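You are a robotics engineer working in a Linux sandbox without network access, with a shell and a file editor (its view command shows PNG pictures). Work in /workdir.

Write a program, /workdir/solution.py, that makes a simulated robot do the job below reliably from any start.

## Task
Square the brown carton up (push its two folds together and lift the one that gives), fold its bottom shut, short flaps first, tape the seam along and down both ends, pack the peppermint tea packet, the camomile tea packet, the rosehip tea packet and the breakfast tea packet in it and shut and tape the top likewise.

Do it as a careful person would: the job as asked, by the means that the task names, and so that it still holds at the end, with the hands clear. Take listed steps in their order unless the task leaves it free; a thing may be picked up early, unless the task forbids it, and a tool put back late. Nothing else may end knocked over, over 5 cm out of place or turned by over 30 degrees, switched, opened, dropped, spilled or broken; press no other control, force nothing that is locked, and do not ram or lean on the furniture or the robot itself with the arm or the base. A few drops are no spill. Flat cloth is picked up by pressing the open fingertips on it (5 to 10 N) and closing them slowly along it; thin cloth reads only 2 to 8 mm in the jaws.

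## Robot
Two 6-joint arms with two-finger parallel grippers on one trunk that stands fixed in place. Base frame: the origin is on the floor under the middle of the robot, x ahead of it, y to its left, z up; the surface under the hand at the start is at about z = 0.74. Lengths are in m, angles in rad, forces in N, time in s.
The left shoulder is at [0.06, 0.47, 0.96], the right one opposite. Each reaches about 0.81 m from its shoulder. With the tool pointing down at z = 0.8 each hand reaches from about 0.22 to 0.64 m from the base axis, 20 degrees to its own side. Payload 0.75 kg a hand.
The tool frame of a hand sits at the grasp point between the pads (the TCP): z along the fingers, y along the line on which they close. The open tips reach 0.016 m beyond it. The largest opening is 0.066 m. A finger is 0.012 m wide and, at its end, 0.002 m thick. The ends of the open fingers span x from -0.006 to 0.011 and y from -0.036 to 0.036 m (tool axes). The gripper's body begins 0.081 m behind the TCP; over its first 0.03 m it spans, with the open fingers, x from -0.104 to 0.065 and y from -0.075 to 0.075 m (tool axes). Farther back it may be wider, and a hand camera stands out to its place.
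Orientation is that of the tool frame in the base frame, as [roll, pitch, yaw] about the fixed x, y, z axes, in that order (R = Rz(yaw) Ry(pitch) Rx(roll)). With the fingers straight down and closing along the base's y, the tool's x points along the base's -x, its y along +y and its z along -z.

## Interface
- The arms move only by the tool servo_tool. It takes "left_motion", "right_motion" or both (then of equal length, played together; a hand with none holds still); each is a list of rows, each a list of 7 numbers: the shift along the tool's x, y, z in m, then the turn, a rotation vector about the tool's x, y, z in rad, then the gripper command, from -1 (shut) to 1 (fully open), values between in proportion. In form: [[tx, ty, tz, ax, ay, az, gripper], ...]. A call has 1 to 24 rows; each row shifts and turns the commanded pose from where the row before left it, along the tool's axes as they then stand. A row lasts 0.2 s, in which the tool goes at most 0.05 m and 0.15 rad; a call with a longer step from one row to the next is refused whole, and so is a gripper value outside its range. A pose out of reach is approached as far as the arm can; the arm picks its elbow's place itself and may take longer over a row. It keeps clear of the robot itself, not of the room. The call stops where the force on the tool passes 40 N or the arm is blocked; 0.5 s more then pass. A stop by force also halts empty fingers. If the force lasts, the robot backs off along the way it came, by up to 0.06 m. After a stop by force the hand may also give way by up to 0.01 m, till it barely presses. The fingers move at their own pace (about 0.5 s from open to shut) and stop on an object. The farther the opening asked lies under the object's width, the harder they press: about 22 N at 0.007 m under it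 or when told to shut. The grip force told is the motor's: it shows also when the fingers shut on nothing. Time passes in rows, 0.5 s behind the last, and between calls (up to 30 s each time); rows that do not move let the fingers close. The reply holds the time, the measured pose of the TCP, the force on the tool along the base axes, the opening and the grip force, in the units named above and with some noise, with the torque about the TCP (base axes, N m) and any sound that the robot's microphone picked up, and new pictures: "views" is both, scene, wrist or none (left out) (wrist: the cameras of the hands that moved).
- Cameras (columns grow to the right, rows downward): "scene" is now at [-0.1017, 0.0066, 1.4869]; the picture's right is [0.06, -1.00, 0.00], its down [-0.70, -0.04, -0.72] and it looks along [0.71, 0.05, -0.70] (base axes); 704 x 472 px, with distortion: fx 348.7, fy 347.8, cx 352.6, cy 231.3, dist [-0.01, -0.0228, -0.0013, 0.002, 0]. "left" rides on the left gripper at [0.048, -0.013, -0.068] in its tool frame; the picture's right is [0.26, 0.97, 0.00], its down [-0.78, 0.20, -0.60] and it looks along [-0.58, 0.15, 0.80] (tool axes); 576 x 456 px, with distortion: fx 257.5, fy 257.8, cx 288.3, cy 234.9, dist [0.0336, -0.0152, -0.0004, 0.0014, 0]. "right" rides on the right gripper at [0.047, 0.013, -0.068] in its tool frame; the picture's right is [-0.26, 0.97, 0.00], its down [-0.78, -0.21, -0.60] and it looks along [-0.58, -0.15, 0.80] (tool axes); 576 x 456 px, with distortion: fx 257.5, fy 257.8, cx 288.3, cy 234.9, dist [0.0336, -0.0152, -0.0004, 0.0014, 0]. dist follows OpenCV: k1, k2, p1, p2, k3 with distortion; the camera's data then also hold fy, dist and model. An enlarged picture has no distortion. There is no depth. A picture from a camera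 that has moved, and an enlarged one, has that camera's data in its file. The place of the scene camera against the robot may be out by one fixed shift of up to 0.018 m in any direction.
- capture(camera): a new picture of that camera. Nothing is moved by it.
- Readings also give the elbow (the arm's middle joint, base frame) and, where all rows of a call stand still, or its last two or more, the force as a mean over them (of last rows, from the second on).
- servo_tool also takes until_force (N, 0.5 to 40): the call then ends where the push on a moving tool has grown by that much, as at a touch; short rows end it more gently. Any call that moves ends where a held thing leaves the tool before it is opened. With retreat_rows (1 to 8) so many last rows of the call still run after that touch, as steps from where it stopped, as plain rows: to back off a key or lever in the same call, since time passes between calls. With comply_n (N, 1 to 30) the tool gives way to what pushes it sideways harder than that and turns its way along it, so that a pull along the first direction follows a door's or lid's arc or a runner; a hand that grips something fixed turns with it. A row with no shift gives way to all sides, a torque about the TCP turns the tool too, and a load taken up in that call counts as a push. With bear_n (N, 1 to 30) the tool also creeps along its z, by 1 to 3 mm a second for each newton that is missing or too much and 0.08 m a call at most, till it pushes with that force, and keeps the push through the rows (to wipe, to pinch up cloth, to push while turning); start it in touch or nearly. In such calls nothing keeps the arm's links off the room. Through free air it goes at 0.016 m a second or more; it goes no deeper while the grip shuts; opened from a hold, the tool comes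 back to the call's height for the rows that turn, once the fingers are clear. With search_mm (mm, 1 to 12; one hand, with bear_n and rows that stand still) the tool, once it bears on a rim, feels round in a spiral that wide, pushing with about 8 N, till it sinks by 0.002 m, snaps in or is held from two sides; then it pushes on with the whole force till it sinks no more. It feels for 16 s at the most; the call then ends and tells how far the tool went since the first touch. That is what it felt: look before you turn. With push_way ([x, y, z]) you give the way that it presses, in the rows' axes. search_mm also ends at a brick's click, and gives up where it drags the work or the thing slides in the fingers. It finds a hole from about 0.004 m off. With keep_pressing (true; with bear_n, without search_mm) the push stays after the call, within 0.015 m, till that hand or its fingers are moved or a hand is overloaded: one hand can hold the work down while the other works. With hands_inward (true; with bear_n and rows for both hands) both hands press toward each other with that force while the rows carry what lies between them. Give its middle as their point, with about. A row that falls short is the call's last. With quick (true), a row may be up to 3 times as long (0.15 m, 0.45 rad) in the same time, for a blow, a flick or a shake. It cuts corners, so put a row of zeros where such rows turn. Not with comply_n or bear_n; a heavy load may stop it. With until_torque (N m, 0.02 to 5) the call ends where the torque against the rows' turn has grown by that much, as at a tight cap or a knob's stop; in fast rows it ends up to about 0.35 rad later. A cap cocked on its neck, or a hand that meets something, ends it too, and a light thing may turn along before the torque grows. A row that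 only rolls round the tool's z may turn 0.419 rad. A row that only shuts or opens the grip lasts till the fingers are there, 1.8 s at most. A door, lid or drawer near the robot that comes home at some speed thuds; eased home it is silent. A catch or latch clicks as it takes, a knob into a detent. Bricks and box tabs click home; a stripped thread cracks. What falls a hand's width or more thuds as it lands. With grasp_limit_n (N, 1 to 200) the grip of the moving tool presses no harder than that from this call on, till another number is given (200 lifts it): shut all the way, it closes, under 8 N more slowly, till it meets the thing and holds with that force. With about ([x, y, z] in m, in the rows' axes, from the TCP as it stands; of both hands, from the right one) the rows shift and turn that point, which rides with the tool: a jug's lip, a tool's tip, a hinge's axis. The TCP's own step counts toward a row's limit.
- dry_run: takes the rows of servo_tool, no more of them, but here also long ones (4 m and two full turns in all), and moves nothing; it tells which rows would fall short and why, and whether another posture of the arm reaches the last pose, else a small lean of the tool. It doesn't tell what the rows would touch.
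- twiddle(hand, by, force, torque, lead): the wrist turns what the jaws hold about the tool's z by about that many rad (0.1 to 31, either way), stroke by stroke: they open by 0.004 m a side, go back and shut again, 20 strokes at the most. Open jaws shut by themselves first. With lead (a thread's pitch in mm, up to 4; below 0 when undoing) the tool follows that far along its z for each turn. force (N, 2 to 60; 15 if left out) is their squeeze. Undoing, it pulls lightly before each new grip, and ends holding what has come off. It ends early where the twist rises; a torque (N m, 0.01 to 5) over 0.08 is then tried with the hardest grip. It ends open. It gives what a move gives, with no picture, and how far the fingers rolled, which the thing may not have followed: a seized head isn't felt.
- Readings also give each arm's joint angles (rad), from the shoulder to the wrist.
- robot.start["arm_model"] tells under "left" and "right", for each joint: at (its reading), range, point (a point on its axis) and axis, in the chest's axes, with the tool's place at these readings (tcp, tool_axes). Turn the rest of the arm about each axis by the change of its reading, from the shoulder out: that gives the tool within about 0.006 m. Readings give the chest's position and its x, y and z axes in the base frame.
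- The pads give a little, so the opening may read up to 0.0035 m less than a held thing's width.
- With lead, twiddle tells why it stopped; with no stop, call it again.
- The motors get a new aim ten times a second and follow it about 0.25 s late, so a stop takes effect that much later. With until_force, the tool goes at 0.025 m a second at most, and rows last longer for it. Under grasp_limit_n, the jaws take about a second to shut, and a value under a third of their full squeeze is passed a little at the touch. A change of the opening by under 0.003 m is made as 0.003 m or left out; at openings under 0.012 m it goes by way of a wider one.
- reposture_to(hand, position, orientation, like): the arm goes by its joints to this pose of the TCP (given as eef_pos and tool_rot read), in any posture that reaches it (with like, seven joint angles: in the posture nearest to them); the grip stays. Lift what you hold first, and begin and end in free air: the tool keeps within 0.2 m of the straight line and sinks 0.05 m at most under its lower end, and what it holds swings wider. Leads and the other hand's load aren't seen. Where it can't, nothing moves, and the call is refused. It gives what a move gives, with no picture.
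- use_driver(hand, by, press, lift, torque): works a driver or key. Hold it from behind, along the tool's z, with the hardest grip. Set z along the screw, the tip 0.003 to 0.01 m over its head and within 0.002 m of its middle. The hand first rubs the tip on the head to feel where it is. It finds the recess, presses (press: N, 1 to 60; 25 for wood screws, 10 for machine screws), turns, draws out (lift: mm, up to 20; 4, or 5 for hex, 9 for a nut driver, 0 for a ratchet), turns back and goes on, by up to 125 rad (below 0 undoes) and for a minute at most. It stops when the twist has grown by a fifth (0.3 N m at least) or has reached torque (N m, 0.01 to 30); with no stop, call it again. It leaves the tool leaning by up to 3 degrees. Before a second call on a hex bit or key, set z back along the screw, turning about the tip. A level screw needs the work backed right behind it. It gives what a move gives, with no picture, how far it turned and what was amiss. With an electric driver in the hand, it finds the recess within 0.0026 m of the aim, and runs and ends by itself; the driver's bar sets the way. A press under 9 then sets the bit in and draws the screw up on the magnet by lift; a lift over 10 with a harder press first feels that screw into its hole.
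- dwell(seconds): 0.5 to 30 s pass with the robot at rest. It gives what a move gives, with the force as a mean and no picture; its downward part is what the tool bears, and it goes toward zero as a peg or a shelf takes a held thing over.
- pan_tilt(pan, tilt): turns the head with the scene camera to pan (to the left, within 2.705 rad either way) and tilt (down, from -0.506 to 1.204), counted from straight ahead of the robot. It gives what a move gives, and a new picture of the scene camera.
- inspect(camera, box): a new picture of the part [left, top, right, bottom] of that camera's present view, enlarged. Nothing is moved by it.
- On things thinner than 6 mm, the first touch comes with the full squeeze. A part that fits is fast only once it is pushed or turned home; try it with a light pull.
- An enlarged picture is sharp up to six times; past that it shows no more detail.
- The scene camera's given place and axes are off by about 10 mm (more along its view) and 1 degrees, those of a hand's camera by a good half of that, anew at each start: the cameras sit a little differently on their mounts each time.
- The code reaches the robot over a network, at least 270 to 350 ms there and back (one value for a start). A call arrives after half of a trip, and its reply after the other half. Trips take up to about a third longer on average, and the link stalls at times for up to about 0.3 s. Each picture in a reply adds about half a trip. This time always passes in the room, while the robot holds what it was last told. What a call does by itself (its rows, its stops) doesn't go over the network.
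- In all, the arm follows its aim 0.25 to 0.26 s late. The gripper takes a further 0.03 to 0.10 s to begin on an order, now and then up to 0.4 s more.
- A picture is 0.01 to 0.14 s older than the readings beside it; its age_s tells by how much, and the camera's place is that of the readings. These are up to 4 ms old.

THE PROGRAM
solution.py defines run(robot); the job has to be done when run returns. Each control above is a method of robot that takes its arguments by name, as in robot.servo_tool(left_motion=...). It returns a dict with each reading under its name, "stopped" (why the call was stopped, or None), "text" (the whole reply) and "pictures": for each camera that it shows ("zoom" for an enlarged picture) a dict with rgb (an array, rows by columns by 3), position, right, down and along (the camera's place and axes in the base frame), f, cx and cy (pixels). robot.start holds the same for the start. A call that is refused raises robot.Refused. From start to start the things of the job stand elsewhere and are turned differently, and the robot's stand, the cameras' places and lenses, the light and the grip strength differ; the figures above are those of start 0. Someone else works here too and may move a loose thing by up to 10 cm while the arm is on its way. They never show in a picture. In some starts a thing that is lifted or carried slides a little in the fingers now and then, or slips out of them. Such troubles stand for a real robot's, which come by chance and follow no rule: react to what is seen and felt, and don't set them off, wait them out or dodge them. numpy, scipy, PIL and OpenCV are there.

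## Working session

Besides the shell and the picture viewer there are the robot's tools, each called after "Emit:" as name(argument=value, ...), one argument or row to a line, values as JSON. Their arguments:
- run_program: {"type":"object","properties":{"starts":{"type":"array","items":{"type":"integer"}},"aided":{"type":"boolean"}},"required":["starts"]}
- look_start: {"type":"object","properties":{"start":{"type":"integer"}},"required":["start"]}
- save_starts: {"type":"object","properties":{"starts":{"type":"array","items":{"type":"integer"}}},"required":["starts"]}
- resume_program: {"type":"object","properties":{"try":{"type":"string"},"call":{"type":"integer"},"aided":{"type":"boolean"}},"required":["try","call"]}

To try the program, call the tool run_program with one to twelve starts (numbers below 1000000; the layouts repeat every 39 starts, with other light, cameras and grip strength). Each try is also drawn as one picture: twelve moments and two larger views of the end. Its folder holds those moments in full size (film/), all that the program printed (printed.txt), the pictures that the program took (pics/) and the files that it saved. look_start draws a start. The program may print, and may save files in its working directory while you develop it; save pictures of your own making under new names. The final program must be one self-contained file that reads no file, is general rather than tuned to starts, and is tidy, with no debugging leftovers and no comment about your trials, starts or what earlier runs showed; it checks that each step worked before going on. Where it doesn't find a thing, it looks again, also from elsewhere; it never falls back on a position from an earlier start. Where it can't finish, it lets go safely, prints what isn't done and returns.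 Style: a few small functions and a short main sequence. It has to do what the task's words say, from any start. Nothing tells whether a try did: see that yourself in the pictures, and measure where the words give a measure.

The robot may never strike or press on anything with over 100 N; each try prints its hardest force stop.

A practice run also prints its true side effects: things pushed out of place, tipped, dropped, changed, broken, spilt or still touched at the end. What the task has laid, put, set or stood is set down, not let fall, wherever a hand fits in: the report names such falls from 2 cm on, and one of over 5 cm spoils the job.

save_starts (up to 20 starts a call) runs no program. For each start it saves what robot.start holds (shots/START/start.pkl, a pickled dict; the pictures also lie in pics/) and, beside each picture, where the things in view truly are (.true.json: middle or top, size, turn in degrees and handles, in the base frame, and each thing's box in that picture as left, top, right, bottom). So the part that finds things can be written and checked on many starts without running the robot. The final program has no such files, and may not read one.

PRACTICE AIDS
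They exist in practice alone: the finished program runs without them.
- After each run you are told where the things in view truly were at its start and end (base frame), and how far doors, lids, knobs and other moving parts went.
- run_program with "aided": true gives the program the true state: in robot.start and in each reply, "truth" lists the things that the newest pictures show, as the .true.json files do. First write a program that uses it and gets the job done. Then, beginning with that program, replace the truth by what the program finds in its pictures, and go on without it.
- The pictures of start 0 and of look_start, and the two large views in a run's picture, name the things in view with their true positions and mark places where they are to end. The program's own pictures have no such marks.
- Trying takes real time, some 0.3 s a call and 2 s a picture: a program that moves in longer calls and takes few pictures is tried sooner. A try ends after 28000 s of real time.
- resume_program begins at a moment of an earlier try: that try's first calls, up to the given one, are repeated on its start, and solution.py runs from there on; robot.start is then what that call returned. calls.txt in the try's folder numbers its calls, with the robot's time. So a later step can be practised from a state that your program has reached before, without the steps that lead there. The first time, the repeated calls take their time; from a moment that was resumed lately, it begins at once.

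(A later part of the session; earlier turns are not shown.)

```bash
cd /workdir && sed -n 521,1010p solution.py
```

```text
    def zoom(self, place, half):
        """An enlarged picture of the scene, reaching that far to either side of a place."""
        whole, size = self.of_scene(self.scene), np.array(self.scene["rgb"].shape[1::-1])
        reach = size * min(0.5, half * self.scene["f"] / apply(inv(whole.place), place)[2] / size[0])
        middle = np.clip(whole.pixels(place), reach, size - reach)
        box = [int(edge) for edge in (*(middle - reach), *(middle + reach))]
        return self.of_scene(self.rig.call("inspect", camera="scene", box=box)["pictures"]["zoom"])

    def hand(self, arm):
        picture = self.rig.call("capture", camera=arm.name)["pictures"][arm.name]
        return self.of_hand(arm, picture, self.rig.readings(arm))

    def wide_views(self):
        """Views of the whole table: by the head from three directions, then by each resting hand."""
        yield self.turn_head()
        views = [self.turn_head(pan) for pan in (0.45, -0.45, 0)]
        yield from views[:2]
        for arm in self.rig.arms:
            if np.allclose(arm.joints, REST):
                self.rig.sweep({arm: OVERLOOK})
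                view = self.hand(arm)
                self.rig.rest(arm)
                yield view


# ---------------------------------------------------------------- calibration on the table's speckles

LOOKOUTS = np.array([[-0.1, 0.4, 2.3, 1.6, 1.6, -1.7], [0.8, 0.5, 1.0, -0.4, 1.6, -2.2], [-0.1, -0.1, 2.3, 0.2, 0.6, -1.0],
                     [1.1, -0.1, 2.4, -0.8, 0.6, -0.9], [0.8, 0.1, 2.1, 0.6, 0.5, 0.8], [0.1, 0.7, 1.4, 1.3, 1.7, 1.9],
                     [0.1, -0.5, 2.1, 0.4, 1.1, 2.3], [0.9, 0.3, 2.0, -0.8, 1.2, 1.5]])


def speckles(view):
    """The table's fine pattern as seen from above, and where it shows."""
    rays, rgb = apply(inv(view.place), GRID), view.from_above(view.rgb)
    light, smooth = np.log(rgb.mean(2) + 0.04), cv2.blur(rgb, (5, 5))
    pattern = cv2.GaussianBlur(light, (0, 0), 1) - cv2.GaussianBlur(light, (0, 0), 4)
    unfit = ((np.abs(pattern) > 0.09) | (light < -0.65) | (smooth.min(2) < 0.7 * smooth.max(2))
             | (rays[..., 2] < 0.55 * np.linalg.norm(rays, axis=2)) | (rays[..., 2] > 0.002 * view.lens[0, 0]))
    shown = 1 - grown(unfit, 5).astype(np.float32)
    pattern *= shown
    return pattern / np.sqrt(np.abs(cv2.blur(pattern ** 2, (41, 41))) / (cv2.blur(shown, (41, 41)) + 1e-3) + 1e-7), shown


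def table_grey(views):
    central = (np.abs(GRID - (0.47, -0.15, TABLE)) < (0.12, 0.45, 1)).all(2)
    colours = np.vstack([view.from_above(view.rgb)[central][::7] for view in views])
    colours = colours[colours.min(1) > np.maximum(0.7 * colours.max(1), 0.35)]
    require(len(colours), "a camera does not show the table")
    return np.median(colours, axis=0)


def match_speckles(view, chart, reach, size=28):
    """Pairs of table places: where this view shows a patch of speckles, and where the chart does."""
    (pattern, shown), pairs = speckles(view), []
    for i, j in product(range(reach, len(chart) - size - reach, 18), range(reach, len(chart.T) - size - reach, 18)):
        if shown[i:i + size, j:j + size].mean() < 0.8:
            continue
        likeness = cv2.matchTemplate(chart[i - reach:i + size + reach, j - reach:j + size + reach], pattern[i:i + size, j:j + size], cv2.TM_CCORR)
        _, peak, _, (x, y) = cv2.minMaxLoc(likeness)
        if peak > 0.3 * size ** 2 and 0 < min(x, y) and max(x, y) < 2 * reach:
            fine = [(a - c) / (2 * (a + c - 2 * b)) for a, b, c in (likeness[y, x - 1:x + 2], likeness[y - 1:y + 2, x])]
            here = GRID[i:i + size, j:j + size].mean((0, 1))
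            pairs.append([here, here + CELL * np.array([x + fine[0] - reach, y + fine[1] - reach, 0])])
    if len(pairs) < 8:
        return []
    _, agree = cv2.estimateAffinePartial2D(*(np.array(pairs)[:, k, :2] * 1000 for k in (0, 1)), ransacReprojThreshold=5)
    return np.array(pairs)[agree.ravel() > 0]


def adjust(eyes, sightings, errors):
    """Find the errors of the cameras' and shoulders' places and of the joint readings under which all pictures agree."""
    spread = np.r_[np.repeat([0.012, 0.02], 3), np.tile(np.r_[0.03, 0.01, 0.01, np.repeat([0.06, 0.005, 0.01, 0.005, 0.008], 3)], 2)]

    def misses(errors):
        eyes.assume(errors)
        scene = given_place(eyes.scene) @ eyes.correction
        return [(hits(arm.tool(readings + arm.offsets) @ arm.mount, hand_rays) - hits(scene, scene_rays))[:, :2]
                for arm, readings, hand_rays, scene_rays in sightings]

    def residuals(errors):
        return np.r_[np.arcsinh(np.concatenate(misses(errors)).ravel() / 0.002) * 0.6, errors / spread]

    errors = least_squares(residuals, errors, x_scale=spread, max_nfev=25).x
    return errors, [np.median(np.linalg.norm(miss, axis=1)) for miss in misses(errors)]


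def calibrate(rig, eyes):
    """Let the hands' cameras find, from many postures, the speckles that the scene camera sees; these outline the table."""
    rig.reset(*rig.arms)
    eyes.greys["scene"] *= table_grey([eyes.turn_head()])
    zooms = [eyes.zoom(np.array([x, y, TABLE]), 0.27) for x in (0.35, 0.62) for y in (0.28, -0.1, -0.5)]
    shots, errors = [], np.zeros(42)
    for joints in LOOKOUTS:
        rig.sweep({arm: joints + arm.offsets for arm in rig.arms}, views="wrist")
        shots += [(arm, rig.reply["pictures"][arm.name], rig.readings(arm)) for arm in rig.arms]
    for arm in rig.arms:
        eyes.greys[arm.name] *= table_grey([eyes.of_hand(*shot) for shot in shots if shot[0] is arm])
    for reach in (72, 16, 5):
        patterns, shown = zip(*map(speckles, zooms))
        chart, sightings = sum(patterns) / np.maximum(sum(shown), 1), []
        for arm, picture, readings in shots:
            view = eyes.of_hand(arm, picture, readings)
            pairs = match_speckles(view, chart, reach)
            if len(pairs) >= 8:
                pairs = pairs[::1 + len(pairs) // 60]
                sightings.append((arm, readings, apply(inv(view.place), pairs[:, 0]), apply(inv(zooms[0].place), pairs[:, 1])))
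        require(len(sightings) >= 4, "the cameras do not make out the table")
        errors, misses = adjust(eyes, sightings, errors)
        for view in zooms:
            view.place = given_place(eyes.scene) @ eyes.correction
    require(np.sum(np.less(misses, 0.003)) >= 10, "the cameras and the arms do not agree")
    matched = np.vstack([hits(zooms[0].place, rays)[:, :2] for *_, rays in sightings]).astype(np.float32)
    eyes.table = cv2.convexHull(matched[(np.linalg.norm(matched - matched[:, None], axis=2) < 0.04).sum(1) > 4])
    rig.rest()


# ---------------------------------------------------------------- the things and their shapes

LENGTH, WIDTH, FLAP = 0.1115, 0.076, 0.076    # half the carton's length and width; the depth of a flap
ON_FLAPS, UPRIGHT = 0.908, 0.836              # height of the upper hinges, standing on open flaps or on the bottom
OPENINGS = 2, 14, 26, 38, 50, 62, 72, 82
FLAP_STATES = (0, 0, 0, 0), (40, 0, 40, 0), (88, 20, 88, 0), (88, 45, 88, 0), (88, 45, 88, 45), (90, 90, 90, 90)
PACKETS = {"peppermint tea": "green", "camomile tea": "yellow", "rosehip tea": "red", "breakfast tea": "blue"}
PACKET = np.array([0.042, 0.024, 0.019])      # half sizes
GUN_LEVEL, PINCH = TABLE + 0.029, np.array([-0.045, -0.0165, -0.01])
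ROLL, ROLLER, HANDLE = shift(0.0375, 0.0075), shift(0.1415, -0.0505), shift(-0.0885, -0.0165)
LEAD = ROLLER @ turn(Z, -30) @ shift(-0.02)     # the tape between the roll and the roller


def standing(x, y, yaw, z=TABLE):
    return shift(x, y, z) @ turn(Z, yaw)


def block(T, half):
    return apply(T, np.array(list(product((-1, 1), repeat=3))) * half)


def carton_shape(B, depth, shear=0, flaps=(0, 0, 0, 0)):
    """The walls and the upper flaps. B lies level with the upper hinges, its x along the seam."""
    across = WIDTH * heading(90 - shear)
    rim = np.array([a * LENGTH * X + b * across for a, b in ((1, -1), (1, 1), (-1, 1), (-1, -1))]) * [1.01, 1.015, 1]
    solids = [np.r_[rim, rim - depth * Z]]
    for k, angle in enumerate(flaps):
        ends = rim[[k, k - 3]] + 0.004 * (k % 2) * Z
        solids.append(np.r_[ends, ends - FLAP * lean(heading(90 * k), angle)])
    return [apply(B, points) for points in solids]


def lying(flat, angle):
    """The frame B, bottom flaps foremost, of a carton that lies on its front wall and is opened by an angle."""
    return flat @ shift(0, -0.044, 0.002) @ turn(X, 90) @ pose(WIDTH * heading(angle))


def gun_shape(G):
    roll = [0.055 * heading(angle) + z * Z for angle in range(0, 360, 15) for z in (-0.026, 0.026)]
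    return [apply(G @ ROLL, roll), block(G @ HANDLE, (0.065, 0.011, 0.017))]


def gap(points, T, half):
    """The distance from a block to the nearest of the points."""
    return np.linalg.norm(np.maximum(np.abs(apply(inv(T), points)) - half, 0), axis=1).min()


def shows_tape(view, B, places, evenness=0.0):
    """Whether the carton's colour at each of these places differs from that to either side, or is lost in glare."""
    pixels = view.pixels(apply(B, np.array(places)[:, None] + np.outer((-0.01, 0.01, -0.046, 0.046), Y)))
    colours = cv2.remap(cv2.blur(view.rgb, (7, 7)), pixels.astype(np.float32), None, cv2.INTER_LINEAR) + 0.02
    strip, sides = colours[:, :2].mean(1), colours[:, 2:].mean(1)
    contrast = np.linalg.norm(np.log(strip / sides), axis=1)
    return np.all((contrast > max(0.085, evenness * contrast.max())) | (strip[:, 0] > 0.95 * view.rgb[..., 0].max()))


def packed_along(view, B, *names):
    """The places along the open carton where these packets show in it."""
    mask = view.coloured(*map(PACKETS.get, names))
    line = np.array([(0, y, TABLE + 0.044 - UPRIGHT) for y in np.linspace(-0.06, 0.02, 20)])
    return [x for x in np.arange(-0.1, 0.1, 0.002) if view.share(mask, apply(B, line + x * X)) > 0.25]


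class Bench(Eyes):
    """Finds the things on the table, and keeps the places where they are worked on."""

    def __init__(self, rig):
        super().__init__(rig)
        self.seen, self.doubted, self.obstacles, self.packed = {}, np.zeros(3), [], []
        self.flat_place = self.station = self.packing_place = self.gun_home = self.gun_place = self.depth = self.backdrop = None

    def on_table(self, place):
        """How far a place lies within the table's edges."""
        return 0.025 + cv2.pointPolygonTest(self.table, (float(place[0]), float(place[1])), True)

    def seek(self, name, sight, half):
        """Find a thing in a close view of its last place or, failing that, of where a wide view shows it."""
        def attempt(view):
            try:
                return sight(view)
            except Trouble:
                return None

        for view in chain([None], self.wide_views()):
            rough = attempt(view) if view else self.seen.get(name)
            found = rough and (attempt(self.zoom(rough.middle, half)) or (view and rough))
            if found:
                self.seen[name] = found
                return found.variant, found.figures
        raise Trouble(f"the {name} is nowhere to be seen")

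    def expect(self, name, T):
        self.seen[name] = self.seen[name]._replace(middle=T[:3, 3])

    def confirm(self, name):
        """See that a thing has not been moved since it was found. A doubt that a fresh look has dispelled is not raised again."""
        _, _, middle, marks, margin = self.seen[name]
        view = self.zoom(middle, 0.04 + np.ptp(marks, axis=0).max())
        colour, bared = view.coloured("any") & (view.value > 0.35), view.share(view.plain, marks)
        moved = bared > 0.06 and (view.share(colour, margin) > 0.06 or bared > 2 * view.share(colour, marks))
        if moved and np.linalg.norm(middle - self.doubted) > 0.003:
            self.doubted = middle
            raise Trouble(f"the {name} has been moved")

    def card_patch(self, view, height):
        return view.patch("card", height, lambda place: self.on_table(place) > -0.02, 0.02)

    def note_backdrop(self):
        """Remember what is brown besides the flat carton, such as the drawings on the leaflet."""
        view = self.turn_head()
        self.backdrop = view, grown(view.coloured("card", "tape") & ~grown(self.card_patch(view, TABLE)[1], 4), 1)

    def lying_carton(self, skew=24, openings=OPENINGS):
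        """The pose of the carton's front wall on the table, and the angle by which the carton is opened."""
        def sight(view):
            def front_wall(angle, x, y, yaw):
                middle = WIDTH * heading(angle)
                return standing(*hits(view.place, apply(inv(view.place), (x, y, TABLE)), TABLE + middle[1])[:2], yaw) @ shift(-middle[0])

            def shape(angle, *figures):
                return carton_shape(lying(front_wall(angle, *figures), angle), ON_FLAPS - TABLE, 90 - angle)

            place, _ = self.card_patch(view, TABLE)
            guesses = [(*place[:2], yaw - 90) for yaw in range(-skew, skew + 1, 8)]
            found = view.sight(view.coloured("card"), shape, guesses, (0.012, 0.012, 5), openings)
            flat = front_wall(found.variant, *found.figures)
            dark = view.value < 0.8 * cv2.medianBlur(np.clip(view.value * 128, 0, 255).astype(np.uint8), 21) / 128
            slots = [view.share(dark, apply(flat, list(product(u + np.arange(-6, 7) * 0.001, np.linspace(-0.1, 0.1, 40), [0.009]))))
                     for u in (2 * WIDTH - LENGTH, LENGTH)]
            return found._replace(figures=flat @ standing(2 * WIDTH, 0, 180, 0) if found.variant == 2 and slots[1] > slots[0] else flat)

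        return self.seek("carton", sight, 0.33)[::-1]

    def carton(self, height):
        """The frame B of the standing carton, and the angles of its upper flaps as far as its outline tells."""
        def shape(flaps, x, y, yaw, shear):
            return carton_shape(standing(x, y, yaw, height), height - TABLE, shear * (height == ON_FLAPS and not flaps[1]), flaps)

        def sight(view):
            place, _ = self.card_patch(view, height - 0.04)
            guesses = [(*place[:2], yaw, 0) for yaw in range(-105, 75, 15)]
            mask = view.coloured("card", "tape") * (1 - 0.99 * view.taken_from(*self.backdrop))
            return view.sight(mask, shape, guesses, (0.015, 0.015, 8, 4), FLAP_STATES)

        flaps, (x, y, yaw, _) = self.seek("carton", sight, 0.32)
        return standing(x, y, yaw, height), flaps

    def packet(self, name):
        def shape(_, x, y, yaw):
            return [block(standing(x, y, yaw, TABLE + PACKET[2] + 0.004), PACKET - 0.004 * Z)]

        def sight(view):
            place, mask = view.patch(PACKETS[name], TABLE + 0.03, lambda place: place[1] > -0.24 and self.on_table(place) > -0.07, 0.0006)
            glare = view.plain & grown(view.value > 1.22, 1)
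            return view.sight(np.maximum(mask, 0.3 * glare), shape, [(*place[:2], yaw) for yaw in range(0, 180, 15)], (0.008, 0.008, 10))

        self.seek(name, sight, 0.12)
        return self.last_packet(name)

    def last_packet(self, name):
        return standing(*self.seen[name].figures, TABLE + PACKET[2])

    def gun(self):
        """The pose of the tape gun, which lies to the right of the red packet."""
        leftmost = self.last_packet("rosehip tea")[1, 3] - 0.15 if "rosehip tea" in self.seen else -0.24

        def shape(_, x, y, yaw):
            return gun_shape(standing(x, y, yaw, GUN_LEVEL))

        def sight(view):
            place, _ = view.patch("red", TABLE + 0.05, lambda place: place[1] < leftmost and self.on_table(place) > -0.1, 0.001)
            guesses = [(*(standing(*place[:2], yaw) @ inv(part))[:2, 3], yaw) for yaw in range(-180, 180, 12) for part in (ROLL, HANDLE)]
            return view.sight(view.coloured("red", "tape"), shape, guesses, (0.008, 0.008, 6))

        return standing(*self.seek("tape gun", sight, 0.24)[1], GUN_LEVEL)

    def held_gun(self, expected):
        """The pose of the gun, held with its nose down, allowing for the way it swings back once the roller bears."""
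        def slipped(along, across, droop):
            return expected @ shift(along, 0, across) @ turned_about(ROLL[:3, 3], Y, droop)

        def shape(_, *figures):
            return gun_shape(slipped(*figures)) + [block(slipped(*figures) @ LEAD, (0.03, 0.008, 0.024))]

        view = self.zoom(expected[:3, 3], 0.27)
        along, across, droop = view.sight(view.coloured("red", "tape"), shape, [(0, 0, 0)], (0.006, 0.006, 4)).figures
        return slipped(along, across + 0.002 + 0.0013 * droop, droop)


# ---------------------------------------------------------------- making room

FLAT = np.array([LENGTH + WIDTH, 0.124, 0.007])           # half sizes of the flat carton
BOX = np.array([LENGTH, WIDTH, UPRIGHT + 0.08 - TABLE])   # and of the open one, from the table up
HAND = np.array([*product((-0.02, 0.02), np.linspace(-0.075, 0.075, 7), (-0.088, -0.113)),        # rail
                 *product((-0.11, -0.085, -0.06), (-0.024, 0.024), (-0.109, -0.15)),              # camera mount
                 *product((0.063,), (-0.024, 0.024), (-0.085, -0.106)),                           # camera
                 *product((-0.02, 0.02), (-0.052, 0.052), (-0.045,))])                            # finger roots
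FINGERS = np.array(list(product((-0.008, 0.008), (-0.032, 0.032), (0,))))
WIDE, PACKET_LOAD = opening(0.062), (0.3, np.zeros(3))


def survey(rig, bench):
    """Choose the places of work, clear of the table's edge and of the tape gun."""
    edge = next(x for x in np.arange(0.2, 0.4, 0.005) if bench.on_table((x, -0.1)) > 0 or x > 0.335)
    bench.note_backdrop()
    bench.gun_home = bench.gun()
    x, gun = max(0.378, edge + 0.095), np.vstack(gun_shape(bench.gun_home))
    right_fold = max(-0.45, *(gun[:, 1] + np.where(np.abs(gun[:, 0] - x) < 0.08, 0.175, 0.07)))
    bench.flat_place = standing(max(x, 0.39), right_fold + LENGTH + 2 * WIDTH, -90)
    bench.station = standing(x, -0.12, -35)
    bench.packing_place = standing(x, 0.7 * (x - 0.385), 0)
    bench.depth = x + 0.16


def hand_fits(T, packets, others=()):
    return (all(gap(apply(T, FINGERS), P, PACKET) > 0.005 and gap(apply(T, HAND), P, PACKET) > 0.01 for P in packets)
            and all(gap(apply(T, HAND), *other) > 0.012 for other in (*others, (shift(-0.3), (0.49, 1, 0.835))))
            and apply(T, HAND)[:, 2].min() > TABLE + 0.015)


def packet_grips(P, leans=(0,), rolls=(0,), turns=(-1,), reaches=(0.027,)):
    """Hand poses on a packet; by default upright ones near either end, with the camera mount beyond that end."""
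    return [P @ turn(Z, end) @ shift(-reach, 0, 0.004 - abs(roll) / 6000) @ turn(X, roll) @ pointing((0, 0, 0), lean(X, degrees), way * Y)
            for roll, degrees, reach, way, end in product(rolls, leans, reaches, turns, (0, 180))]


def raised(arm, T):
    """A pose high enough to pass over the open carton, drawn toward the middle of the arm's side of the table."""
    return pose((*(0.55 * T[:2, 3] + 0.45 * np.array([0.41, 0.22 * arm.side])), 0.985), T[:3, :3])


def fetching(arm, bench, P, packets):
    """Ways to pick up a packet such that it can be lowered into the carton."""
    return [[Goal(shift(z=0.09) @ T, WIDE), Goal(T, SHUT), shift(z=0.06) @ T, raised(arm, T)]
            for T in packet_grips(P) if hand_fits(T, packets, [(bench.packing_place, BOX)])]


def outline_of(P):
    return apply(P, list(product(np.linspace(-1, 1, 5), (-1, 0, 1), (-1,))) * PACKET)


def lies_well(rig, bench, P, packets, zones, margin):
    return (all(gap(outline_of(P), *zone) > margin for zone in (*zones, (bench.packing_place, BOX + 0.01)))
            and rig.left.choose(fetching(rig.left, bench, P, packets)))


def free_spots(bench, packets, rightmost, leftmost):
    """Places on the table with room for a packet and the fingers, in an order that fills a row; those near an edge come last."""
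    margin = max(0.044, bench.table[..., 1].max() / 6)

    def rank(spot):
        return spot[0] - 0.3 * spot[1] + 0.2 * abs(heading(spot[2])[0]) + 40 * max(0, margin - bench.on_table(spot))

    for x, y, yaw in sorted(product(np.arange(0.23, 0.6, 0.015), np.arange(rightmost, leftmost, 0.015), range(-180, 180, 45)), key=rank):
        S = standing(x, y, yaw, TABLE + PACKET[2])
        points = outline_of(S)
        if bench.on_table((x, y)) > 0.022 and points[:, 0].max() < bench.depth and all(gap(points, other, PACKET) > 0.022 for other in packets):
            yield S


def carrying(arm, bench, P, packets, spots):
    """A way to carry a packet to the first of the spots that suits the arm, if there is one."""
    up = shift(z=0.055)
    grips = [T for T in packet_grips(P, (0, 25, 42), (0, 12, -12, 24, -24), (1, -1), (0, 0.025))
             if hand_fits(T, packets, bench.obstacles) and arm.choose([[T @ shift(z=-0.1), T, up @ T]])][:8]
    for S in spots if grips else ():
        ends = [(T, S @ inv(P) @ T) for T in grips if apart(P, S)[1] < 170 and hand_fits(S @ inv(P) @ T, packets, bench.obstacles)]
        chosen = arm.choose([Goal(T @ shift(z=-0.1), WIDE), Goal(T, SHUT), up @ T, up @ E, shift(z=0.012) @ E,
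                             Goal(E, WIDE), E @ shift(z=-0.1)] for T, E in ends)
        if chosen:
            return arm, chosen[0]
    return None


def grasp(rig, bench, name, arm, ways):
    """Shut the hand on a thing by one of the ways, if the thing has stayed in place, and return the rest of that way."""
    grip, *rest = rig.approach({arm: ways})[arm]
    for T in (between(arm.goal, grip.pose, 0.72), grip.pose):
        bench.confirm(name)
        rig.go(arm, T, tolerance=0.01)
    bench.confirm(name)
    rig.go(arm, grip)
    require(rig.holds(arm), f"the {name} is not in the hand")
    return rest


def laying_back(arm, lifted, middle):
    """Ways back to where a packet is being gripped. The first lays it flat even if it has come to hang from the fingers."""
    place = arm.goal[:3, 3]
    lever = (middle - place) * (1, 1, 0)
    arc = [pose(place + out * lever + up * Z, lifted[:3, :3]) for out, up in ((2.5, 0.1), (2.5, 0.05), (1.3, 0.042), (0.4, 0.02))]
    return [[raised(arm, lifted), *way] for way in (arc, [lifted])]


def pick_up(rig, bench, name, arm, ways, load=PACKET_LOAD, widths=(0.034, 0.054)):
    lifted, *rest = grasp(rig, bench, name, arm, ways)
    arm.load = load
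    arm.ways_back = laying_back(arm, lifted.pose, bench.seen[name].middle) if name in PACKETS else [[lifted, lifted]]
    rig.go(arm, lifted)
    require(widths[0] < rig.width(arm) < widths[1], f"the {name} does not sit in the hand")
    return rest


def make_room(rig, bench, zones=()):
    """Move aside the packets that lie in one of the zones or cannot be packed from where they lie.

    One that the left hand cannot get at is first brought nearer by the right hand."""
    packets = {name: bench.packet(name) for name in PACKETS if name not in bench.packed}
    for name in 3 * sorted(packets, key=lambda name: -packets[name][1, 3]):
        P, others = packets[name], [packets[other] for other in packets if other != name]
        aside = (S for S in free_spots(bench, others, 0.1, 0.5) if lies_well(rig, bench, S, others, zones, 0.012))
        nearer = (S for S in free_spots(bench, others, P[1, 3] + 0.06, 0.11) if S[0, 3] > 0.33 and not bench.obstacles)
        plan = not lies_well(rig, bench, P, others, zones, 0.003) and (
            carrying(rig.left, bench, P, others, aside) or carrying(rig.right, bench, P, others, nearer))
        if plan:
            arm, way = plan
            rig.go(arm, *pick_up(rig, bench, name, arm, [way]))
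            arm.load = EMPTY
            rig.rest(arm)
            bench.expect(name, way[-2].pose)
            packets[name] = bench.packet(name)


# ---------------------------------------------------------------- squaring the carton up

def apart(A, B):
    """The distance and the angle between two poses on the table."""
    return np.linalg.norm((A - B)[:2, 3]), abs(yaw_of(inv(A) @ B))


def dragging(arm, way, along, force):
    """Ways for a hand to press on the flat carton and take it through some poses."""
    out = unit((apply(way[0], along * X) + apply(way[-1], along * X) - 2 * arm.base[:3, 3]) * (1, 1, 0))
    for degrees in (0, 22, 42):
        T = inv(way[0]) @ pointing(apply(way[0], (along, 0, 0.011)), lean(out, degrees), np.cross(Z, out))
        yield [Goal(shift(z=0.03) @ way[0] @ T @ shift(z=-0.06), SHUT), shift(z=0.008) @ way[0] @ T,
               *(Goal(F @ T, push=-force * Z) for F in way), shift(z=0.008) @ way[-1] @ T, shift(z=0.03) @ way[-1] @ T @ shift(z=-0.06)]


def lay_ready(rig, bench):
    """Slide the flat carton to where both hands get at its folds."""
    goal, middle = bench.flat_place, shift(WIDTH)
    zones = [(goal @ shift(-0.1), (0.065, FLAT[1], 0.1)), (goal @ shift(-0.1), (0.16, 0.04, 0.1)), (bench.station, BOX + 0.025)]
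    for _ in range(5):
        flat, _ = bench.lying_carton(88, OPENINGS[:1])
        distance, skew = apart(flat @ middle, goal @ middle)
        turning = [between(flat @ middle, goal @ middle, part) @ inv(middle) for part in np.linspace(0, min(1, 50 / (skew + 1)), 4)]
        make_room(rig, bench, zones + [(F @ middle, FLAT + 0.012) for F in turning[1:]])
        if distance < 0.018 and skew < 7:
            return flat
        plans = {rig.left: list(dragging(rig.left, turning, -0.07, 6)), rig.right: list(dragging(rig.right, turning, 0.19, 6))}
        if skew < 4 or not all(arm.choose(ways) for arm, ways in plans.items()):
            plans = {rig.right: dragging(rig.right, [flat, pose((goal @ middle - flat @ middle)[:3, 3]) @ flat], 0.08, 6)}
        paths = rig.approach(plans)
        bench.confirm("carton")
        rig.move(paths, tolerance=0.03)
        rig.rest(*paths)
    raise Trouble("the flat carton does not slide into place")


GAUGE = 0.0095   # the opening at which, with one fingertip on the table, the other meets the middle of the right fold


def at_fold(flat, side, way, angle=2.0, out=-0.0015, up=0.0):
    """A fingertip against the left (side 1) or right (side -1) fold of the lying carton, which is opened by an angle."""
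    fold = shift(-LENGTH, 0, 0.001) if side > 0 else shift(LENGTH, 0, 0.002) @ turn(Y, -angle) @ shift(2 * WIDTH)
    return flat @ pointing(fold[:3, 3] + (-side * out, 0, up), lean(side * X, 40), way * Z) @ shift(y=-way * (side < 0) * GAUGE / 2)


def square_up(rig, bench):
    """Push the two folds together and lift the one that gives, so far over that the carton springs back square."""
    left, right = rig.arms
```

```bash
cd /workdir && sed -n 1011,1520p solution.py
```

```text
    flat, angle = bench.lying_carton()
    if angle < 20 and apart(flat, bench.flat_place)[0] > 0.03:
        flat = lay_ready(rig, bench)
    flat = flat @ shift(0.008)
    arc = [(angle, 8), *((a, force) for a, force in ((12, 8), (13, 20), (32, 14), (45, 10), (60, 10), (72, 9), (84, 8)) if a > angle)]
    over = (110, 6), (124, 4), (137, 3)
    paths = rig.approach({arm: [[Goal(at_fold(flat, arm.side, way, angle, 0.03, 0.09), grip),
                                 *(at_fold(flat, arm.side, way, a) for a, _ in (*arc, *over))] for way in (1, -1)]
                          for arm, grip in ((left, SHUT), (right, opening(GAUGE)))})
    bench.confirm("carton")

    def at(arm, *place):
        return at_fold(flat, arm.side, np.sign(paths[arm][0].pose[2, 1]), *place)

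    def lifting(angle, force):
        return Goal(at(right, angle), push=(flat @ turn(Y, -angle))[:3, :3] @ (-force, 0, min(angle / 40, 1.2)))

    def bracing(angle, force):
        return Goal(at(left), push=-lifting(angle, force).push * (1, 1, 0) - 3 * Z)

    rig.move({left: [at(left, 0, 0.018, 0.01), at(left, 0, 0.018, 0.001), bracing(angle, 5)],
              right: [at(right, angle, 0, 0.01), *2 * [Goal(at(right, angle), push=-3 * Z * (angle < 5))]]})
    for stage in arc:
        rig.move({left: [bracing(*stage)], right: [lifting(*stage)]}, tolerance=0.03)
        slack = (rig.miss(right) - rig.miss(left)) @ unit((right.goal - left.goal)[:3, 3])
        require(slack > -0.014, "the finger has slipped off the fold")
        if slack > 0.009:
            rig.move({left: [bracing(angle, 8)], right: [lifting(angle, 8)]})
            raise Trouble("the fold does not give")
    rig.move({left: [at(left, 0, 0.015, 0.008), at(left, 0, 0.06, 0.1)], right: [lifting(90, 8), lifting(100, 8)]}, speed=0.08, tolerance=0.03)
    rig.rest(left)
    rig.go(right, *(lifting(*stage) for stage in over), tolerance=0.03)
    rig.go(right, *(lifting(a, 3) for a in (120, 100, 86)), at(right, 86, 0.02, 0.1))
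    rig.rest(right)
    bench.expect("carton", shift(z=WIDTH) @ flat)
    require(bench.lying_carton()[1] > 70, "the carton has not stayed square")


def stand_up(rig, bench):
    """Take the squared carton by its upper wall, and stand it on its top flaps."""
    arm = rig.right
    flat, angle = bench.lying_carton()
    B, v = lying(flat, angle), flat[:3, 1]
    wall = apply(B, WIDTH * heading(angle) - 0.005 * Z)

    def ways():
        for way in (-1, 1):
            T, before = pointing(wall, v, way * Z), pointing(wall - 0.1 * v, lean(v, 68), way * Z)
            E = shift(z=ON_FLAPS - TABLE) @ bench.station @ turn(Z, 180) @ inv(B) @ T
            yield [Goal(shift(z=0.1) @ before, opening(0.045)), before, Goal(T, SHUT), shift(z=0.088) @ T,
                   pointing(E[:3, 3] + (0.09, 0, 0.08), -Z, way * v), shift(z=0.06) @ E, shift(z=0.012) @ E,
                   Goal(E, opening(0.026)), shift(z=0.15) @ E]

    path = rig.approach({arm: ways()})
    rig.move(path, slice(1))
    bench.confirm("carton")
    rig.move(path, slice(1, 2))
    arm.load, arm.ways_back = (0.9, 0.04 * Z), []
    rig.move(path, slice(2, -3))
    require(rig.width(arm) > 0.001, "the carton is not in the hand")
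    rig.move(path, slice(-3, None))
    arm.load = EMPTY
    rig.rest(arm)
    bench.expect("carton", shift(z=0.12) @ bench.station)
    bench.obstacles = [(bench.station, BOX)]


# ---------------------------------------------------------------- carrying the carton between both hands

CLASP_LEVELS = {ON_FLAPS: 0.832, UPRIGHT: 0.82}


def on_wall(side, way, C, roll, slope, skew, out, force=0.0, up=0.0):
    """Fingertips against a long wall, the left ones shut so that both right ones bear. C lies on the axis through the hands."""
    T = shift(0, side * (WIDTH + 0.002 + out), up) @ turn(Z if side > 0 else Y, skew) @ turn(X, side * slope) @ turn(Y, roll)
    return Goal(C @ T @ pointing((0, 0, 0), -side * Y, way * X), SHUT if side > 0 else opening(0.06), -side * force * C[:3, 1])


def clasping(side, start, end, roll):
    high, above = (pose((*C[:2, 3], 0.945), C[:3, :3]) for C in (start, end))
    for (slope, skew), way in product([(35, 28)] if side > 0 else [(35, 0), (26, 0), (48, 0), (40, 35), (40, -35)], (1, -1)):
        taking = [(start, 0, 10, skew, 0.03, 0, 0.15), *((start, 0, slope, skew, *press) for press in ((0.02, 0), (0.003, 0), (0.003, 6)))]
        shifting = [(between(start, end, part), 0, slope, skew, 0.003, 6, 0.012) for part in (0, 0.5, 1)]
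        turning = [(high, 0, 25, skew, 0.002, 6), *((above, part, 0, 0, 0, 6) for part in np.linspace(0, roll, 5)), (above, roll, 25, skew, 0.002, 6)]
        leaving = [(end, roll, slope, skew, *press) for press in ((0.003, 6), (0.003, 0), (0.025, 0), (0.05, 0, 0.14))]
        goals = [on_wall(side, way, *stage) for stage in taking + (turning if roll else shifting) + leaving]
        if hand_fits(goals[1].pose, ()) and hand_fits(goals[-2].pose, ()):
            yield goals


def push_round(rig, C):
    """Turn the carton toward the left arm, by pushing on its far end."""
    rig.move(rig.approach({rig.right: clasping(-1, C @ shift(0.07), C @ shift(0.065, 0.045) @ turn(Z, 18), 0)}))
    rig.rest()


def carry(rig, bench, B, goal, rolls=(0,)):
    start, end = (pose((*T[:2, 3], CLASP_LEVELS[round(T[2, 3], 3)]), T[:3, :3]) for T in (B, goal))
    for along, roll in product((0, 0.025, -0.025, 0.05, -0.05), rolls):
        plans = {arm: list(clasping(arm.side, start @ shift(along), end @ shift(-along if roll else along, 0, 0.002), roll)) for arm in rig.arms}
        if all(arm.choose(ways) for arm, ways in plans.items()):
            break
    else:
        push_round(rig, start)
        raise Trouble("the carton stood out of the left arm's reach")
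    paths = rig.approach(plans)
    bench.confirm("carton")
    rig.move(paths, slice(3))
    rig.move(paths, slice(3, -4), speed=0.08)
    rig.move(paths, slice(-4, None))
    rig.rest()
    bench.expect("carton", shift(z=-0.02) @ goal)


def bring_to(rig, bench, place, height):
    """Take the carton to a place, unless it stands there."""
    for _ in range(3):
        B, _ = bench.carton(height)
        if np.all(np.less(apart(B, place), (0.016, 6.5))):
            return B
        carry(rig, bench, B, shift(z=height - TABLE) @ place)
    raise Trouble("the carton does not come to its place")


def turn_over(rig, bench):
    """Turn the carton onto its taped bottom."""
    carry(rig, bench, bench.carton(ON_FLAPS)[0], shift(z=UPRIGHT - TABLE) @ bench.packing_place, (180, -180))
    bench.obstacles = [(bench.packing_place, BOX)]


# ---------------------------------------------------------------- folding the flaps

SHORT_FORCE, LONG_FORCE = 2.6, 3.95   # N at the free edge that bend a flap


def hinge(B, side, along=0.0):
    """The frame on a flap's hinge, its x inward. The side is the direction of that wall from the middle, in degrees."""
    return B @ turn(Z, side + 180) @ (shift(-WIDTH, along, 0.004) if side % 180 else shift(-LENGTH, along))


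def laid_over(degrees, way):
    """Shut fingers, leaning toward x, that lie on the origin with their flat side: a fingertip pressed hard digs into card."""
    return pointing((0, 0, 0), lean(X, degrees), way * Z) @ shift(0, way * 0.0095, 0.016)


def on_edge(H, skew, way, angle, force=0.0, up=0.0):
    """Shut fingers laid over a flap's free edge, bearing mostly downward so that the carton neither slides nor tips."""
    sine, cosine = np.sin(np.radians(angle)), np.cos(np.radians(angle))
    down = force / max(sine, 1 / 3)
    inward = max(0, force * min(1, angle / 10) - down * sine) / max(cosine, 0.5)
    T = H @ shift(FLAP * sine, 0, FLAP * cosine + up) @ turn(Z, skew) @ laid_over(70 - angle / 10, way)
    return Goal(T, SHUT, inward * H[:3, 0] - down * Z)


def on_face(H, axes, radius, angle, force=0.0, up=0.0):
    """Fingertips on the outer face of a flap."""
    return Goal(pose(apply(H @ turn(Y, angle), (-0.003, 0, radius)) + up * Z, axes[:3, :3]), push=-force * Z)


def folding(H, skew, way, force, start, end):
    return ([on_edge(H, skew, way, start, up=up) for up in (0.07, 0.01)]
            + [on_edge(H, skew, way, angle, force) for angle in (start, *(a for a in (10, 20, 35, 55, 72) if start < a < end), end)])


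def releasing(H, skew, way):
    return [on_edge(H, skew, way, angle, up=up) for angle, up in ((60, 0), (42, 0.003), (28, 0.03), (28, 0.08))]


def bend_short_flap(rig, bench, height, side):
    """Bend a short flap in, so that it springs back only halfway."""
    arm, B = rig.left if side else rig.right, bring_to(rig, bench, bench.station, height)
    options = [(hinge(B, side, skew / 1000), skew, way) for skew in ((0, -20) if side else (-25, -35)) for way in (1, -1)]
    path = rig.approach({arm: [folding(*option, SHORT_FORCE, 0, 78) + releasing(*option) for option in options]})
    bench.confirm("carton")
    rig.move(path, slice(-4))
    rig.move(path, slice(-4, None))
    rig.rest(arm)


def hold_short_flaps(rig, bench, B):
    """Press both short flaps level, and wedge the open right hand between their edges."""
    left, right = rig.arms
    far, near = hinge(B, 0, 0.035), hinge(B, 180)
    stages = (20, 0, 0.08), (20, 0, 0.03), (35, 0, 0.002), (55, 0.4, 0), (75, 0.9, 0), (90, 1, 0), (103, 1, 0)

    def with_one_finger(way):
        goals = [on_face(far, B @ pointing(Z, -Z, way * X), 0.068, angle, 2.9 * share, up) for angle, share, up in stages]
        return [Goal(goal.pose @ shift(y=-0.034 * way), OPEN, goal.push) for goal in goals]

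    def with_both(way):
        return [on_face(near, B @ pointing(Z, lean(X, 55), way * Z), 0.045, min(angle, 94), 4.4 * share, up)._replace(grip=SHUT)
                for angle, share, up in stages]

    paths = rig.approach({right: map(with_one_finger, (-1, 1)), left: map(with_both, (1, -1))})
    bench.confirm("carton")
    rig.move(paths, tolerance=0.012)
    wedge = pose(apply(B, (-0.004, -0.035, -0.015)), right.goal[:3, :3])
    rig.go(right, Goal(wedge, push=-3 * B[:3, 0] - 3 * Z), Goal(wedge, push=-4 * Z), speed=0.03)
    rig.go(left, shift(z=0.015) @ left.goal, shift(z=0.06) @ left.goal @ shift(z=-0.13))


def shut(rig, bench, height):
    """Fold the long flaps onto the short ones, which must stay level meanwhile, and leave the left hand holding them."""
    left, right = rig.arms
    B, flaps = bench.carton(height)
    first, second = hinge(B, 90, -0.085), hinge(B, 270, -0.05)

    def first_flap(skew, way):
        axes = on_edge(first, skew, way, 89).pose
        return (folding(first, skew, way, LONG_FORCE, flaps[1], 78) + releasing(first, skew, way)[:-1]
                + [on_face(first, axes, 0.05, *stage) for stage in ((20, 0, 0.03), (40, 0, 0.003), (55, 2.5), (75, 5), (90, 10), (90, 0, 0.026))]
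                + [on_edge(first, skew, way, 89, up=0.024), on_edge(first, skew, way, 89, 11)])

    options = list(product((30, 42), (-1, 1)))
    if flaps[1] == 90:
        return rig.move(rig.approach({left: [[on_edge(first, *option, 89, up=0.07), *first_flap(*option)[-2:]] for option in options]}))
    if flaps[1] < 30:
        hold_short_flaps(rig, bench, B)
    path = rig.approach({left: [first_flap(*option) for option in options]})
    rig.move(path, slice(-11), tolerance=0.012)
    rig.move(path, slice(-11, -3), tolerance=0.012)
    if flaps[1] < 30:
        rig.go(right, shift(z=0.12) @ right.goal, pose(0.15 * Z - 0.07 * B[:3, 1]) @ right.goal)
    rig.move(rig.approach({right: [folding(second, skew, way, LONG_FORCE, flaps[3], 89) + [on_edge(second, skew, way, 89, 11)]
                                   for skew in (0, 8) for way in (-1, 1)]}), tolerance=0.014)
    rig.move(path, slice(-3, None), tolerance=0.012)
    rig.go(right, shift(z=0.015) @ right.goal, shift(z=0.04) @ right.goal @ shift(z=-0.1))
    rig.rest(right)


# ---------------------------------------------------------------- taping

GUN_WEIGHT, GUN_MIDDLE = 4.4, np.array([0.0265, 0, 0])

# The roller's way up one end, along the seam and round to the other end, where tilting the gun at last brings the blade on.
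# Each row: place along and above, tilt, twist in the grip, push ahead and down.
TO_FIRST_END = (-0.14, 0, -8), (-0.137, -0.06, -8), (-0.1245, -0.06, -6)
OFF_FIRST_END = (-0.13, -0.005, -3, 2), (-0.13, 0.028, 0, 1)
ONTO_SEAM = (-0.094, 0.028, 5), (-0.094, 0.012, 5, 0, 0, 6), (-0.03, 0.012, 10, 0, 1.5, 7)
ALONG_SEAM = (0.101, 0.012, 25, 0, 1.5, 7), (0.101, 0.024, 30), (0.145, 0.026, 60), (0.145, -0.025, 60)
CUT = (0.1245, -0.055, 33, -4, -2, 0), (0.15, -0.03, 35), (0.15, 0.04, 20), (0, 0.07, 0)


def on_first_end(above, force):
    return -0.1245, above, -4, force + 0.5, force, -1 * (above > -0.05)


def on_last_end(above, force):
    return 0.1245, above, 60, -1.3 * force, -force, force / 2


def rolling(B, along, above, tilt, twist=0, ahead=0, down=0):
    swerve, cant = 0.007 * (along > LENGTH), -4 * (tilt > 50)   # against the gun's giving way sideways as it leans on the last end
    seam = B @ shift(0, swerve, 0.006) @ turn(Z, 180)
    T = seam @ pose((along, 0, above), np.c_[-Z, -X, Y]) @ turn(Z, tilt) @ turn(X, cant)
    return Goal(T @ turned_about(apply(inv(ROLLER), PINCH), Z, -twist), push=ahead * seam[:3, 0] - down * Z)


def roll(rig, B, *rows):
    """Lead the roller on, and tell whether tape was heard to rip off the roll."""
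    rips = rig.rips
    rig.go(rig.right, *(rolling(B, *row) for row in rows), speed=0.03, tolerance=0.025)
    return rig.rips > rips


def roll_up(rig, B):
    """Press the roller low on the first end, ever harder, till the tape is heard to take, and lead it up."""
    for aside, force in ((0, 4.5), (0.002, 6), (-0.003, 7)):
        end = B @ shift(y=aside)
        if roll(rig, end, *TO_FIRST_END, on_first_end(-0.06, force), on_first_end(-0.04, force)):
            roll(rig, end, on_first_end(-0.009, force), *OFF_FIRST_END)
            return
    raise Trouble("the tape does not take on the carton's end")


def roll_down(rig, B):
    """Press the roller on the last end, ever harder and then to either side, till the tape is heard to take and to run on."""
    taken = False
    for aside, force in ((0.001, 3), (0.006, 4.5), (0.014, 4.5), (0.022, 5), (-0.006, 5.5)):
        end = B @ shift(y=aside)
        taken |= roll(rig, end, ALONG_SEAM[-1], on_last_end(-0.025, force))
        if taken and roll(rig, end, on_last_end(-0.03, force + 1), on_last_end(-0.065, force + 1)):
            break
    roll(rig, end, on_last_end(-0.065, force + 1), *CUT)


def on_handle(degrees, along=-0.034, depth=0.022, way=-1):
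    return pointing((along, HANDLE[1, 3], -depth), lean(X, degrees), way * Y)


def hovers(T):
    """Poses above a grip on the gun, the later ones with the nose higher."""
    return [shift(z=0.09) @ T @ turn(Y, degrees) for degrees in (10, 20, 30, 0)]


def handy_place(arm, bench, G):
    """A place near the gun, or else near its home, where the hand can take it from behind."""
    for near, ahead, yaw in product((G, bench.gun_home), (0, 0.03, 0.05, 0.07, 0.09, 0.11, -0.03), (0, 11, -11, 18, -18)):
        place, errors = shift(ahead) @ near @ turn(Z, yaw), (0, -3, 3, -6, 6) if ahead or yaw else (0, -3, 3)
        grips = [shift(-0.008 * (ahead > 0)) @ place @ turn(Z, error) @ on_handle(38) for error in errors]
        if all(hand_fits(T, (), [(bench.station, BOX)]) and arm.choose([above, T] for above in hovers(T)) for T in grips):
            return place
    raise Trouble("the tape gun is out of reach")


def slide_gun(rig, bench, start, end):
    arm, up = rig.right, shift(z=0.08)
    ways = [[Goal(up @ start @ T, opening(0.043)), Goal(start @ T, SHUT), Goal(end @ T, push=1.5 * Z), Goal(end @ T, opening(0.043)), up @ end @ T]
            for T in (on_handle(degrees, -0.04, 0.016, 1) for degrees in (10, 30))]
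    rig.go(arm, *grasp(rig, bench, "tape gun", arm, ways), tolerance=0.02)
    rig.rest(arm)
    bench.expect("tape gun", end)


def take_gun(rig, bench):
    arm, G = rig.right, bench.gun()
    for _ in range(3):
        place = handy_place(arm, bench, G)
        if np.allclose(place, G):
            break
        slide_gun(rig, bench, G, place)
        G = bench.gun()
    bench.gun_place, T = G, G @ on_handle(38)
    held = inv(on_handle(49, -0.038, 0.019))
    pick_up(rig, bench, "tape gun", arm, [[Goal(above, opening(0.043)), Goal(T, SHUT), above] for above in hovers(T)],
            (GUN_WEIGHT, apply(held, GUN_MIDDLE)), (0.018, 0.026))
    arm.frame, arm.load = TIPS @ held @ ROLLER, (GUN_WEIGHT, apply(inv(ROLLER), GUN_MIDDLE))


def put_gun_back(rig, bench):
    """Slide the gun to where it lay at first, if it has left that place."""
    for _ in range(3):
        G = bench.gun()
        if np.all(np.less(apart(G, bench.gun_home), (0.025, 20))):
            return
        slide_gun(rig, bench, G, bench.gun_home)
    raise Trouble("the tape gun does not come back to its place")


def return_gun(rig, bench):
    arm, level = rig.right, bench.gun_place @ ROLLER @ inv(rig.right.frame) @ TIPS
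    arm.frame, arm.load = TIPS, (GUN_WEIGHT, apply(inv(level) @ bench.gun_place, GUN_MIDDLE))
    T = shift(z=-0.002) @ level @ turn(Y, -9)
    rig.move(rig.approach({arm: [[above, shift(z=0.006) @ T] for above in hovers(T)]}), tolerance=0.025)
    arm.load = EMPTY
    rig.go(arm, Goal(T, opening(0.043)), tolerance=0.025)
    rig.go(arm, arm.choose([T, above] for above in hovers(T))[0][-1])
    rig.rest(arm)


def begin_strip(rig, bench, height, holding):
    """While the left hand holds the flaps, tape the far end and enough of the seam to keep them shut."""
    arm = rig.right
    rig.go(rig.left, holding)
    B, _ = bench.carton(height)
    take_gun(rig, bench)
    rows = *TO_FIRST_END, on_first_end(-0.06, 7), *OFF_FIRST_END, *ONTO_SEAM, *ALONG_SEAM, on_last_end(-0.065, 6.5), *CUT
    way = [rolling(B, *row) for row in rows]
    rig.approach({arm: [[shift(-0.03, -0.15, 0.02) @ way[0].pose, *way]]})
    roller = rig.where(arm)
    arm.frame = arm.frame @ inv(roller) @ bench.held_gun(roller @ inv(ROLLER)) @ ROLLER
    bench.confirm("carton")
    roll_up(rig, B)
    require(roll(rig, B, *ONTO_SEAM), "the tape does not run off the roll")
    return B


def tape(rig, bench, height):
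    """Roll a strip on. Once it holds the flaps, the left hand makes way and steadies the carton."""
    left, right = rig.arms
    B = persist(rig, [right], begin_strip, rig, bench, height, Goal(left.goal, push=left.push))
    pins = [hinge(B, 90, -0.035) @ turn(Z, skew) @ laid_over(76, np.sign(left.goal[2, 1])) for skew in (30, 45)]
    pinning = left.onward([shift(z=0.02) @ left.goal, shift(z=0.02) @ T, Goal(T, push=-12 * Z),
                           shift(-0.01, 0.01, 0.02) @ T, shift(-0.04, 0.07, 0.1) @ T] for T in pins)
    rig.go(left, *pinning[:3])
    roll(rig, B, *ALONG_SEAM)
    roll_down(rig, B)
    rig.go(right, shift(-0.03, -0.15, 0.02) @ right.goal)
    rig.go(left, *pinning[3:])
    rig.rest(left)
    return_gun(rig, bench)


def is_taped(rig, bench, height):
    """Look at the seam and the near end with the head, and at the far end with the right hand."""
    B, _ = bench.carton(height)
    near, far = ([(end * LENGTH, 0, -down) for down in (0.012, 0.028, 0.044)] for end in (-1, 1))
    seam, view = [(along, 0, 0.006) for along in np.linspace(-0.102, 0.102, 12)], bench.zoom(B[:3, 3], 0.23)
    if not (shows_tape(view, B, seam) and shows_tape(view, B, near, 0.45)):
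        return False
    rig.approach({rig.right: [[Goal(B @ pointing(far[1], (-0.6, across, -0.55), -X) @ shift(z=-0.13), OPEN)] for across in (0.6, 0.9)]})
    view = bench.hand(rig.right)
    rig.rest(rig.right)
    return shows_tape(view, B, far, 0.28)


# ---------------------------------------------------------------- packing

# Along the carton, for each packet: where it is lowered, how far it pushes the earlier ones, and where it is let go.
SLOTS = (0.026, 0.026, 0.026), (-0.033, 0.038, -0.036), (0.022, -0.039, -0.036), (0.022, 0.022, 0.022)


def in_carton(B, along, height):
    return B @ shift(along, -0.035, height - UPRIGHT) @ turn(Y, -250 * along) @ pointing((0, 0, 0), lean(-Y, 22), X)


def over_carton(B):
    return B @ pointing((0, 0.015, 0.135), lean(-Y, 12), X)


def put_in(rig, bench, name, B, taken):
    """Lower a packet into the carton, as far from the taken places as its slot allows, and push the earlier ones aside with it."""
    arm, (enter, push, leave) = rig.left, SLOTS[len(bench.packed)]
    enter = max(enter + 0.003 * np.array(sorted(range(-4, 5), key=abs)), key=lambda x: np.abs(x - np.array(taken)).min(initial=0.034))
    make_room(rig, bench)
    others = [bench.last_packet(other) for other in PACKETS if other not in (name, *bench.packed)]
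    rig.go(arm, *pick_up(rig, bench, name, arm, fetching(arm, bench, bench.last_packet(name), others)))
    path = rig.approach({arm: [[in_carton(B, enter, height) for height in (0.99, 0.85, 0.803)]]})
    require(rig.holds(arm), f"the {name} has slipped out")
    bench.confirm("carton")
    rig.move(path, slice(1), tolerance=0.012)
    rig.move(path, slice(1, None), tolerance=0.014)
    level = rig.where(arm)[2, 3] + 0.002
    rig.go(arm, *(in_carton(B, along, level) for along in (enter, push, leave)), Goal(in_carton(B, leave, level - 0.012), opening(0.057)))
    arm.load = EMPTY
    rig.go(arm, in_carton(B, leave, 0.85), in_carton(B, leave, 0.93), over_carton(B))


def pack(rig, bench, name):
    """Put a packet into the carton, unless it shows there already."""
    arm, B = rig.left, bring_to(rig, bench, bench.packing_place, UPRIGHT)
    rig.approach({arm: [[Goal(over_carton(B), WIDE)]]})
    view = bench.hand(arm)
    if len(packed_along(view, B, name)) < 6:
        rig.rest(arm)
        put_in(rig, bench, name, B, packed_along(view, B, *PACKETS))
        require(len(packed_along(bench.hand(arm), B, name)) >= 6, f"the {name} does not show in the carton")
    rig.rest(arm)
    bench.packed.append(name)


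# ---------------------------------------------------------------- the job

def set_down(rig, arm):
    """Lower what a hand holds, over the place that it came from, till it stands."""
    if arm.ways_back:
        with suppress(Trouble):
            rig.go(arm, *arm.onward([shift(z=up) @ arm.goal] for up in (0.18, 0.1, 0.05, 0)), tolerance=1)
            rig.move(rig.approach({arm: arm.ways_back}), tolerance=1)
    while rig.miss(arm)[2] < 0.008 and arm.goal[2, 3] > TABLE + 0.01:
        rig.go(arm, shift(z=-0.01) @ arm.goal, tolerance=1)


def let_go(rig, arms):
    """Stop pressing, set down what the hands carry, and draw them back."""
    with suppress(Trouble):
        rig.move({arm: [rig.where(arm)] for arm in arms}, tolerance=1)
    for arm in arms[::-1]:
        arm.frame = TIPS
        with suppress(Trouble):
            if arm.load[0] and rig.holds(arm):
                set_down(rig, arm)
        arm.load, arm.ways_back = EMPTY, []
        with suppress(Trouble):
            if not np.allclose(arm.joints, REST, atol=0.1):
                rig.go(arm, Goal(arm.goal, opening(rig.width(arm) + 0.018) if rig.holds(arm) else None), tolerance=1)
                rig.go(arm, *arm.onward([shift(z=up) @ arm.goal @ shift(z=up - 0.13)] for up in (0.02, 0.07, 0.13)), tolerance=1)
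    rig.reset(*arms)


def persist(rig, arms, step, *arguments):
    """Try a step up to six times."""
    for tries_left in reversed(range(6)):
        try:
            return step(*arguments)
        except Trouble as trouble:
            print(f"{step.__name__.replace('_', ' ')}: {trouble}")
            let_go(rig, arms)
            if not tries_left:
                raise


def seal(rig, bench, height):
    bring_to(rig, bench, bench.station, height)
    if not is_taped(rig, bench, height):
        shut(rig, bench, height)
        tape(rig, bench, height)
        require(is_taped(rig, bench, height), "the tape does not cover the seam and both ends")


STEPS = [("square the carton up", [(calibrate,), (survey,), (lay_ready,), (square_up,), (stand_up,)]),
         ("shut and tape the bottom", [(bend_short_flap, ON_FLAPS, 0), (bend_short_flap, ON_FLAPS, 180), (seal, ON_FLAPS)]),
         ("pack the tea", [(make_room,), (turn_over,), *((pack, name) for name in PACKETS)]),
         ("shut and tape the top", [(bend_short_flap, UPRIGHT, 0), (bend_short_flap, UPRIGHT, 180), (seal, UPRIGHT)]),
         ("put the tape gun back", [(put_gun_back,)])]


def run(robot):
    rig = Rig(robot)
    bench = Bench(rig)
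    for k, (_, steps) in enumerate(STEPS):
        try:
            for step, *arguments in steps:
                persist(rig, rig.arms, step, rig, bench, *arguments)
        except Trouble as trouble:
            print(f"Not done: {'; '.join(what for what, _ in STEPS[k:])} ({trouble}).")
            return
    print("The carton is packed and taped.")
```

```bash
cd /workdir && cmp solution.py backup/solution_080.py
```

```text
(no output)
```

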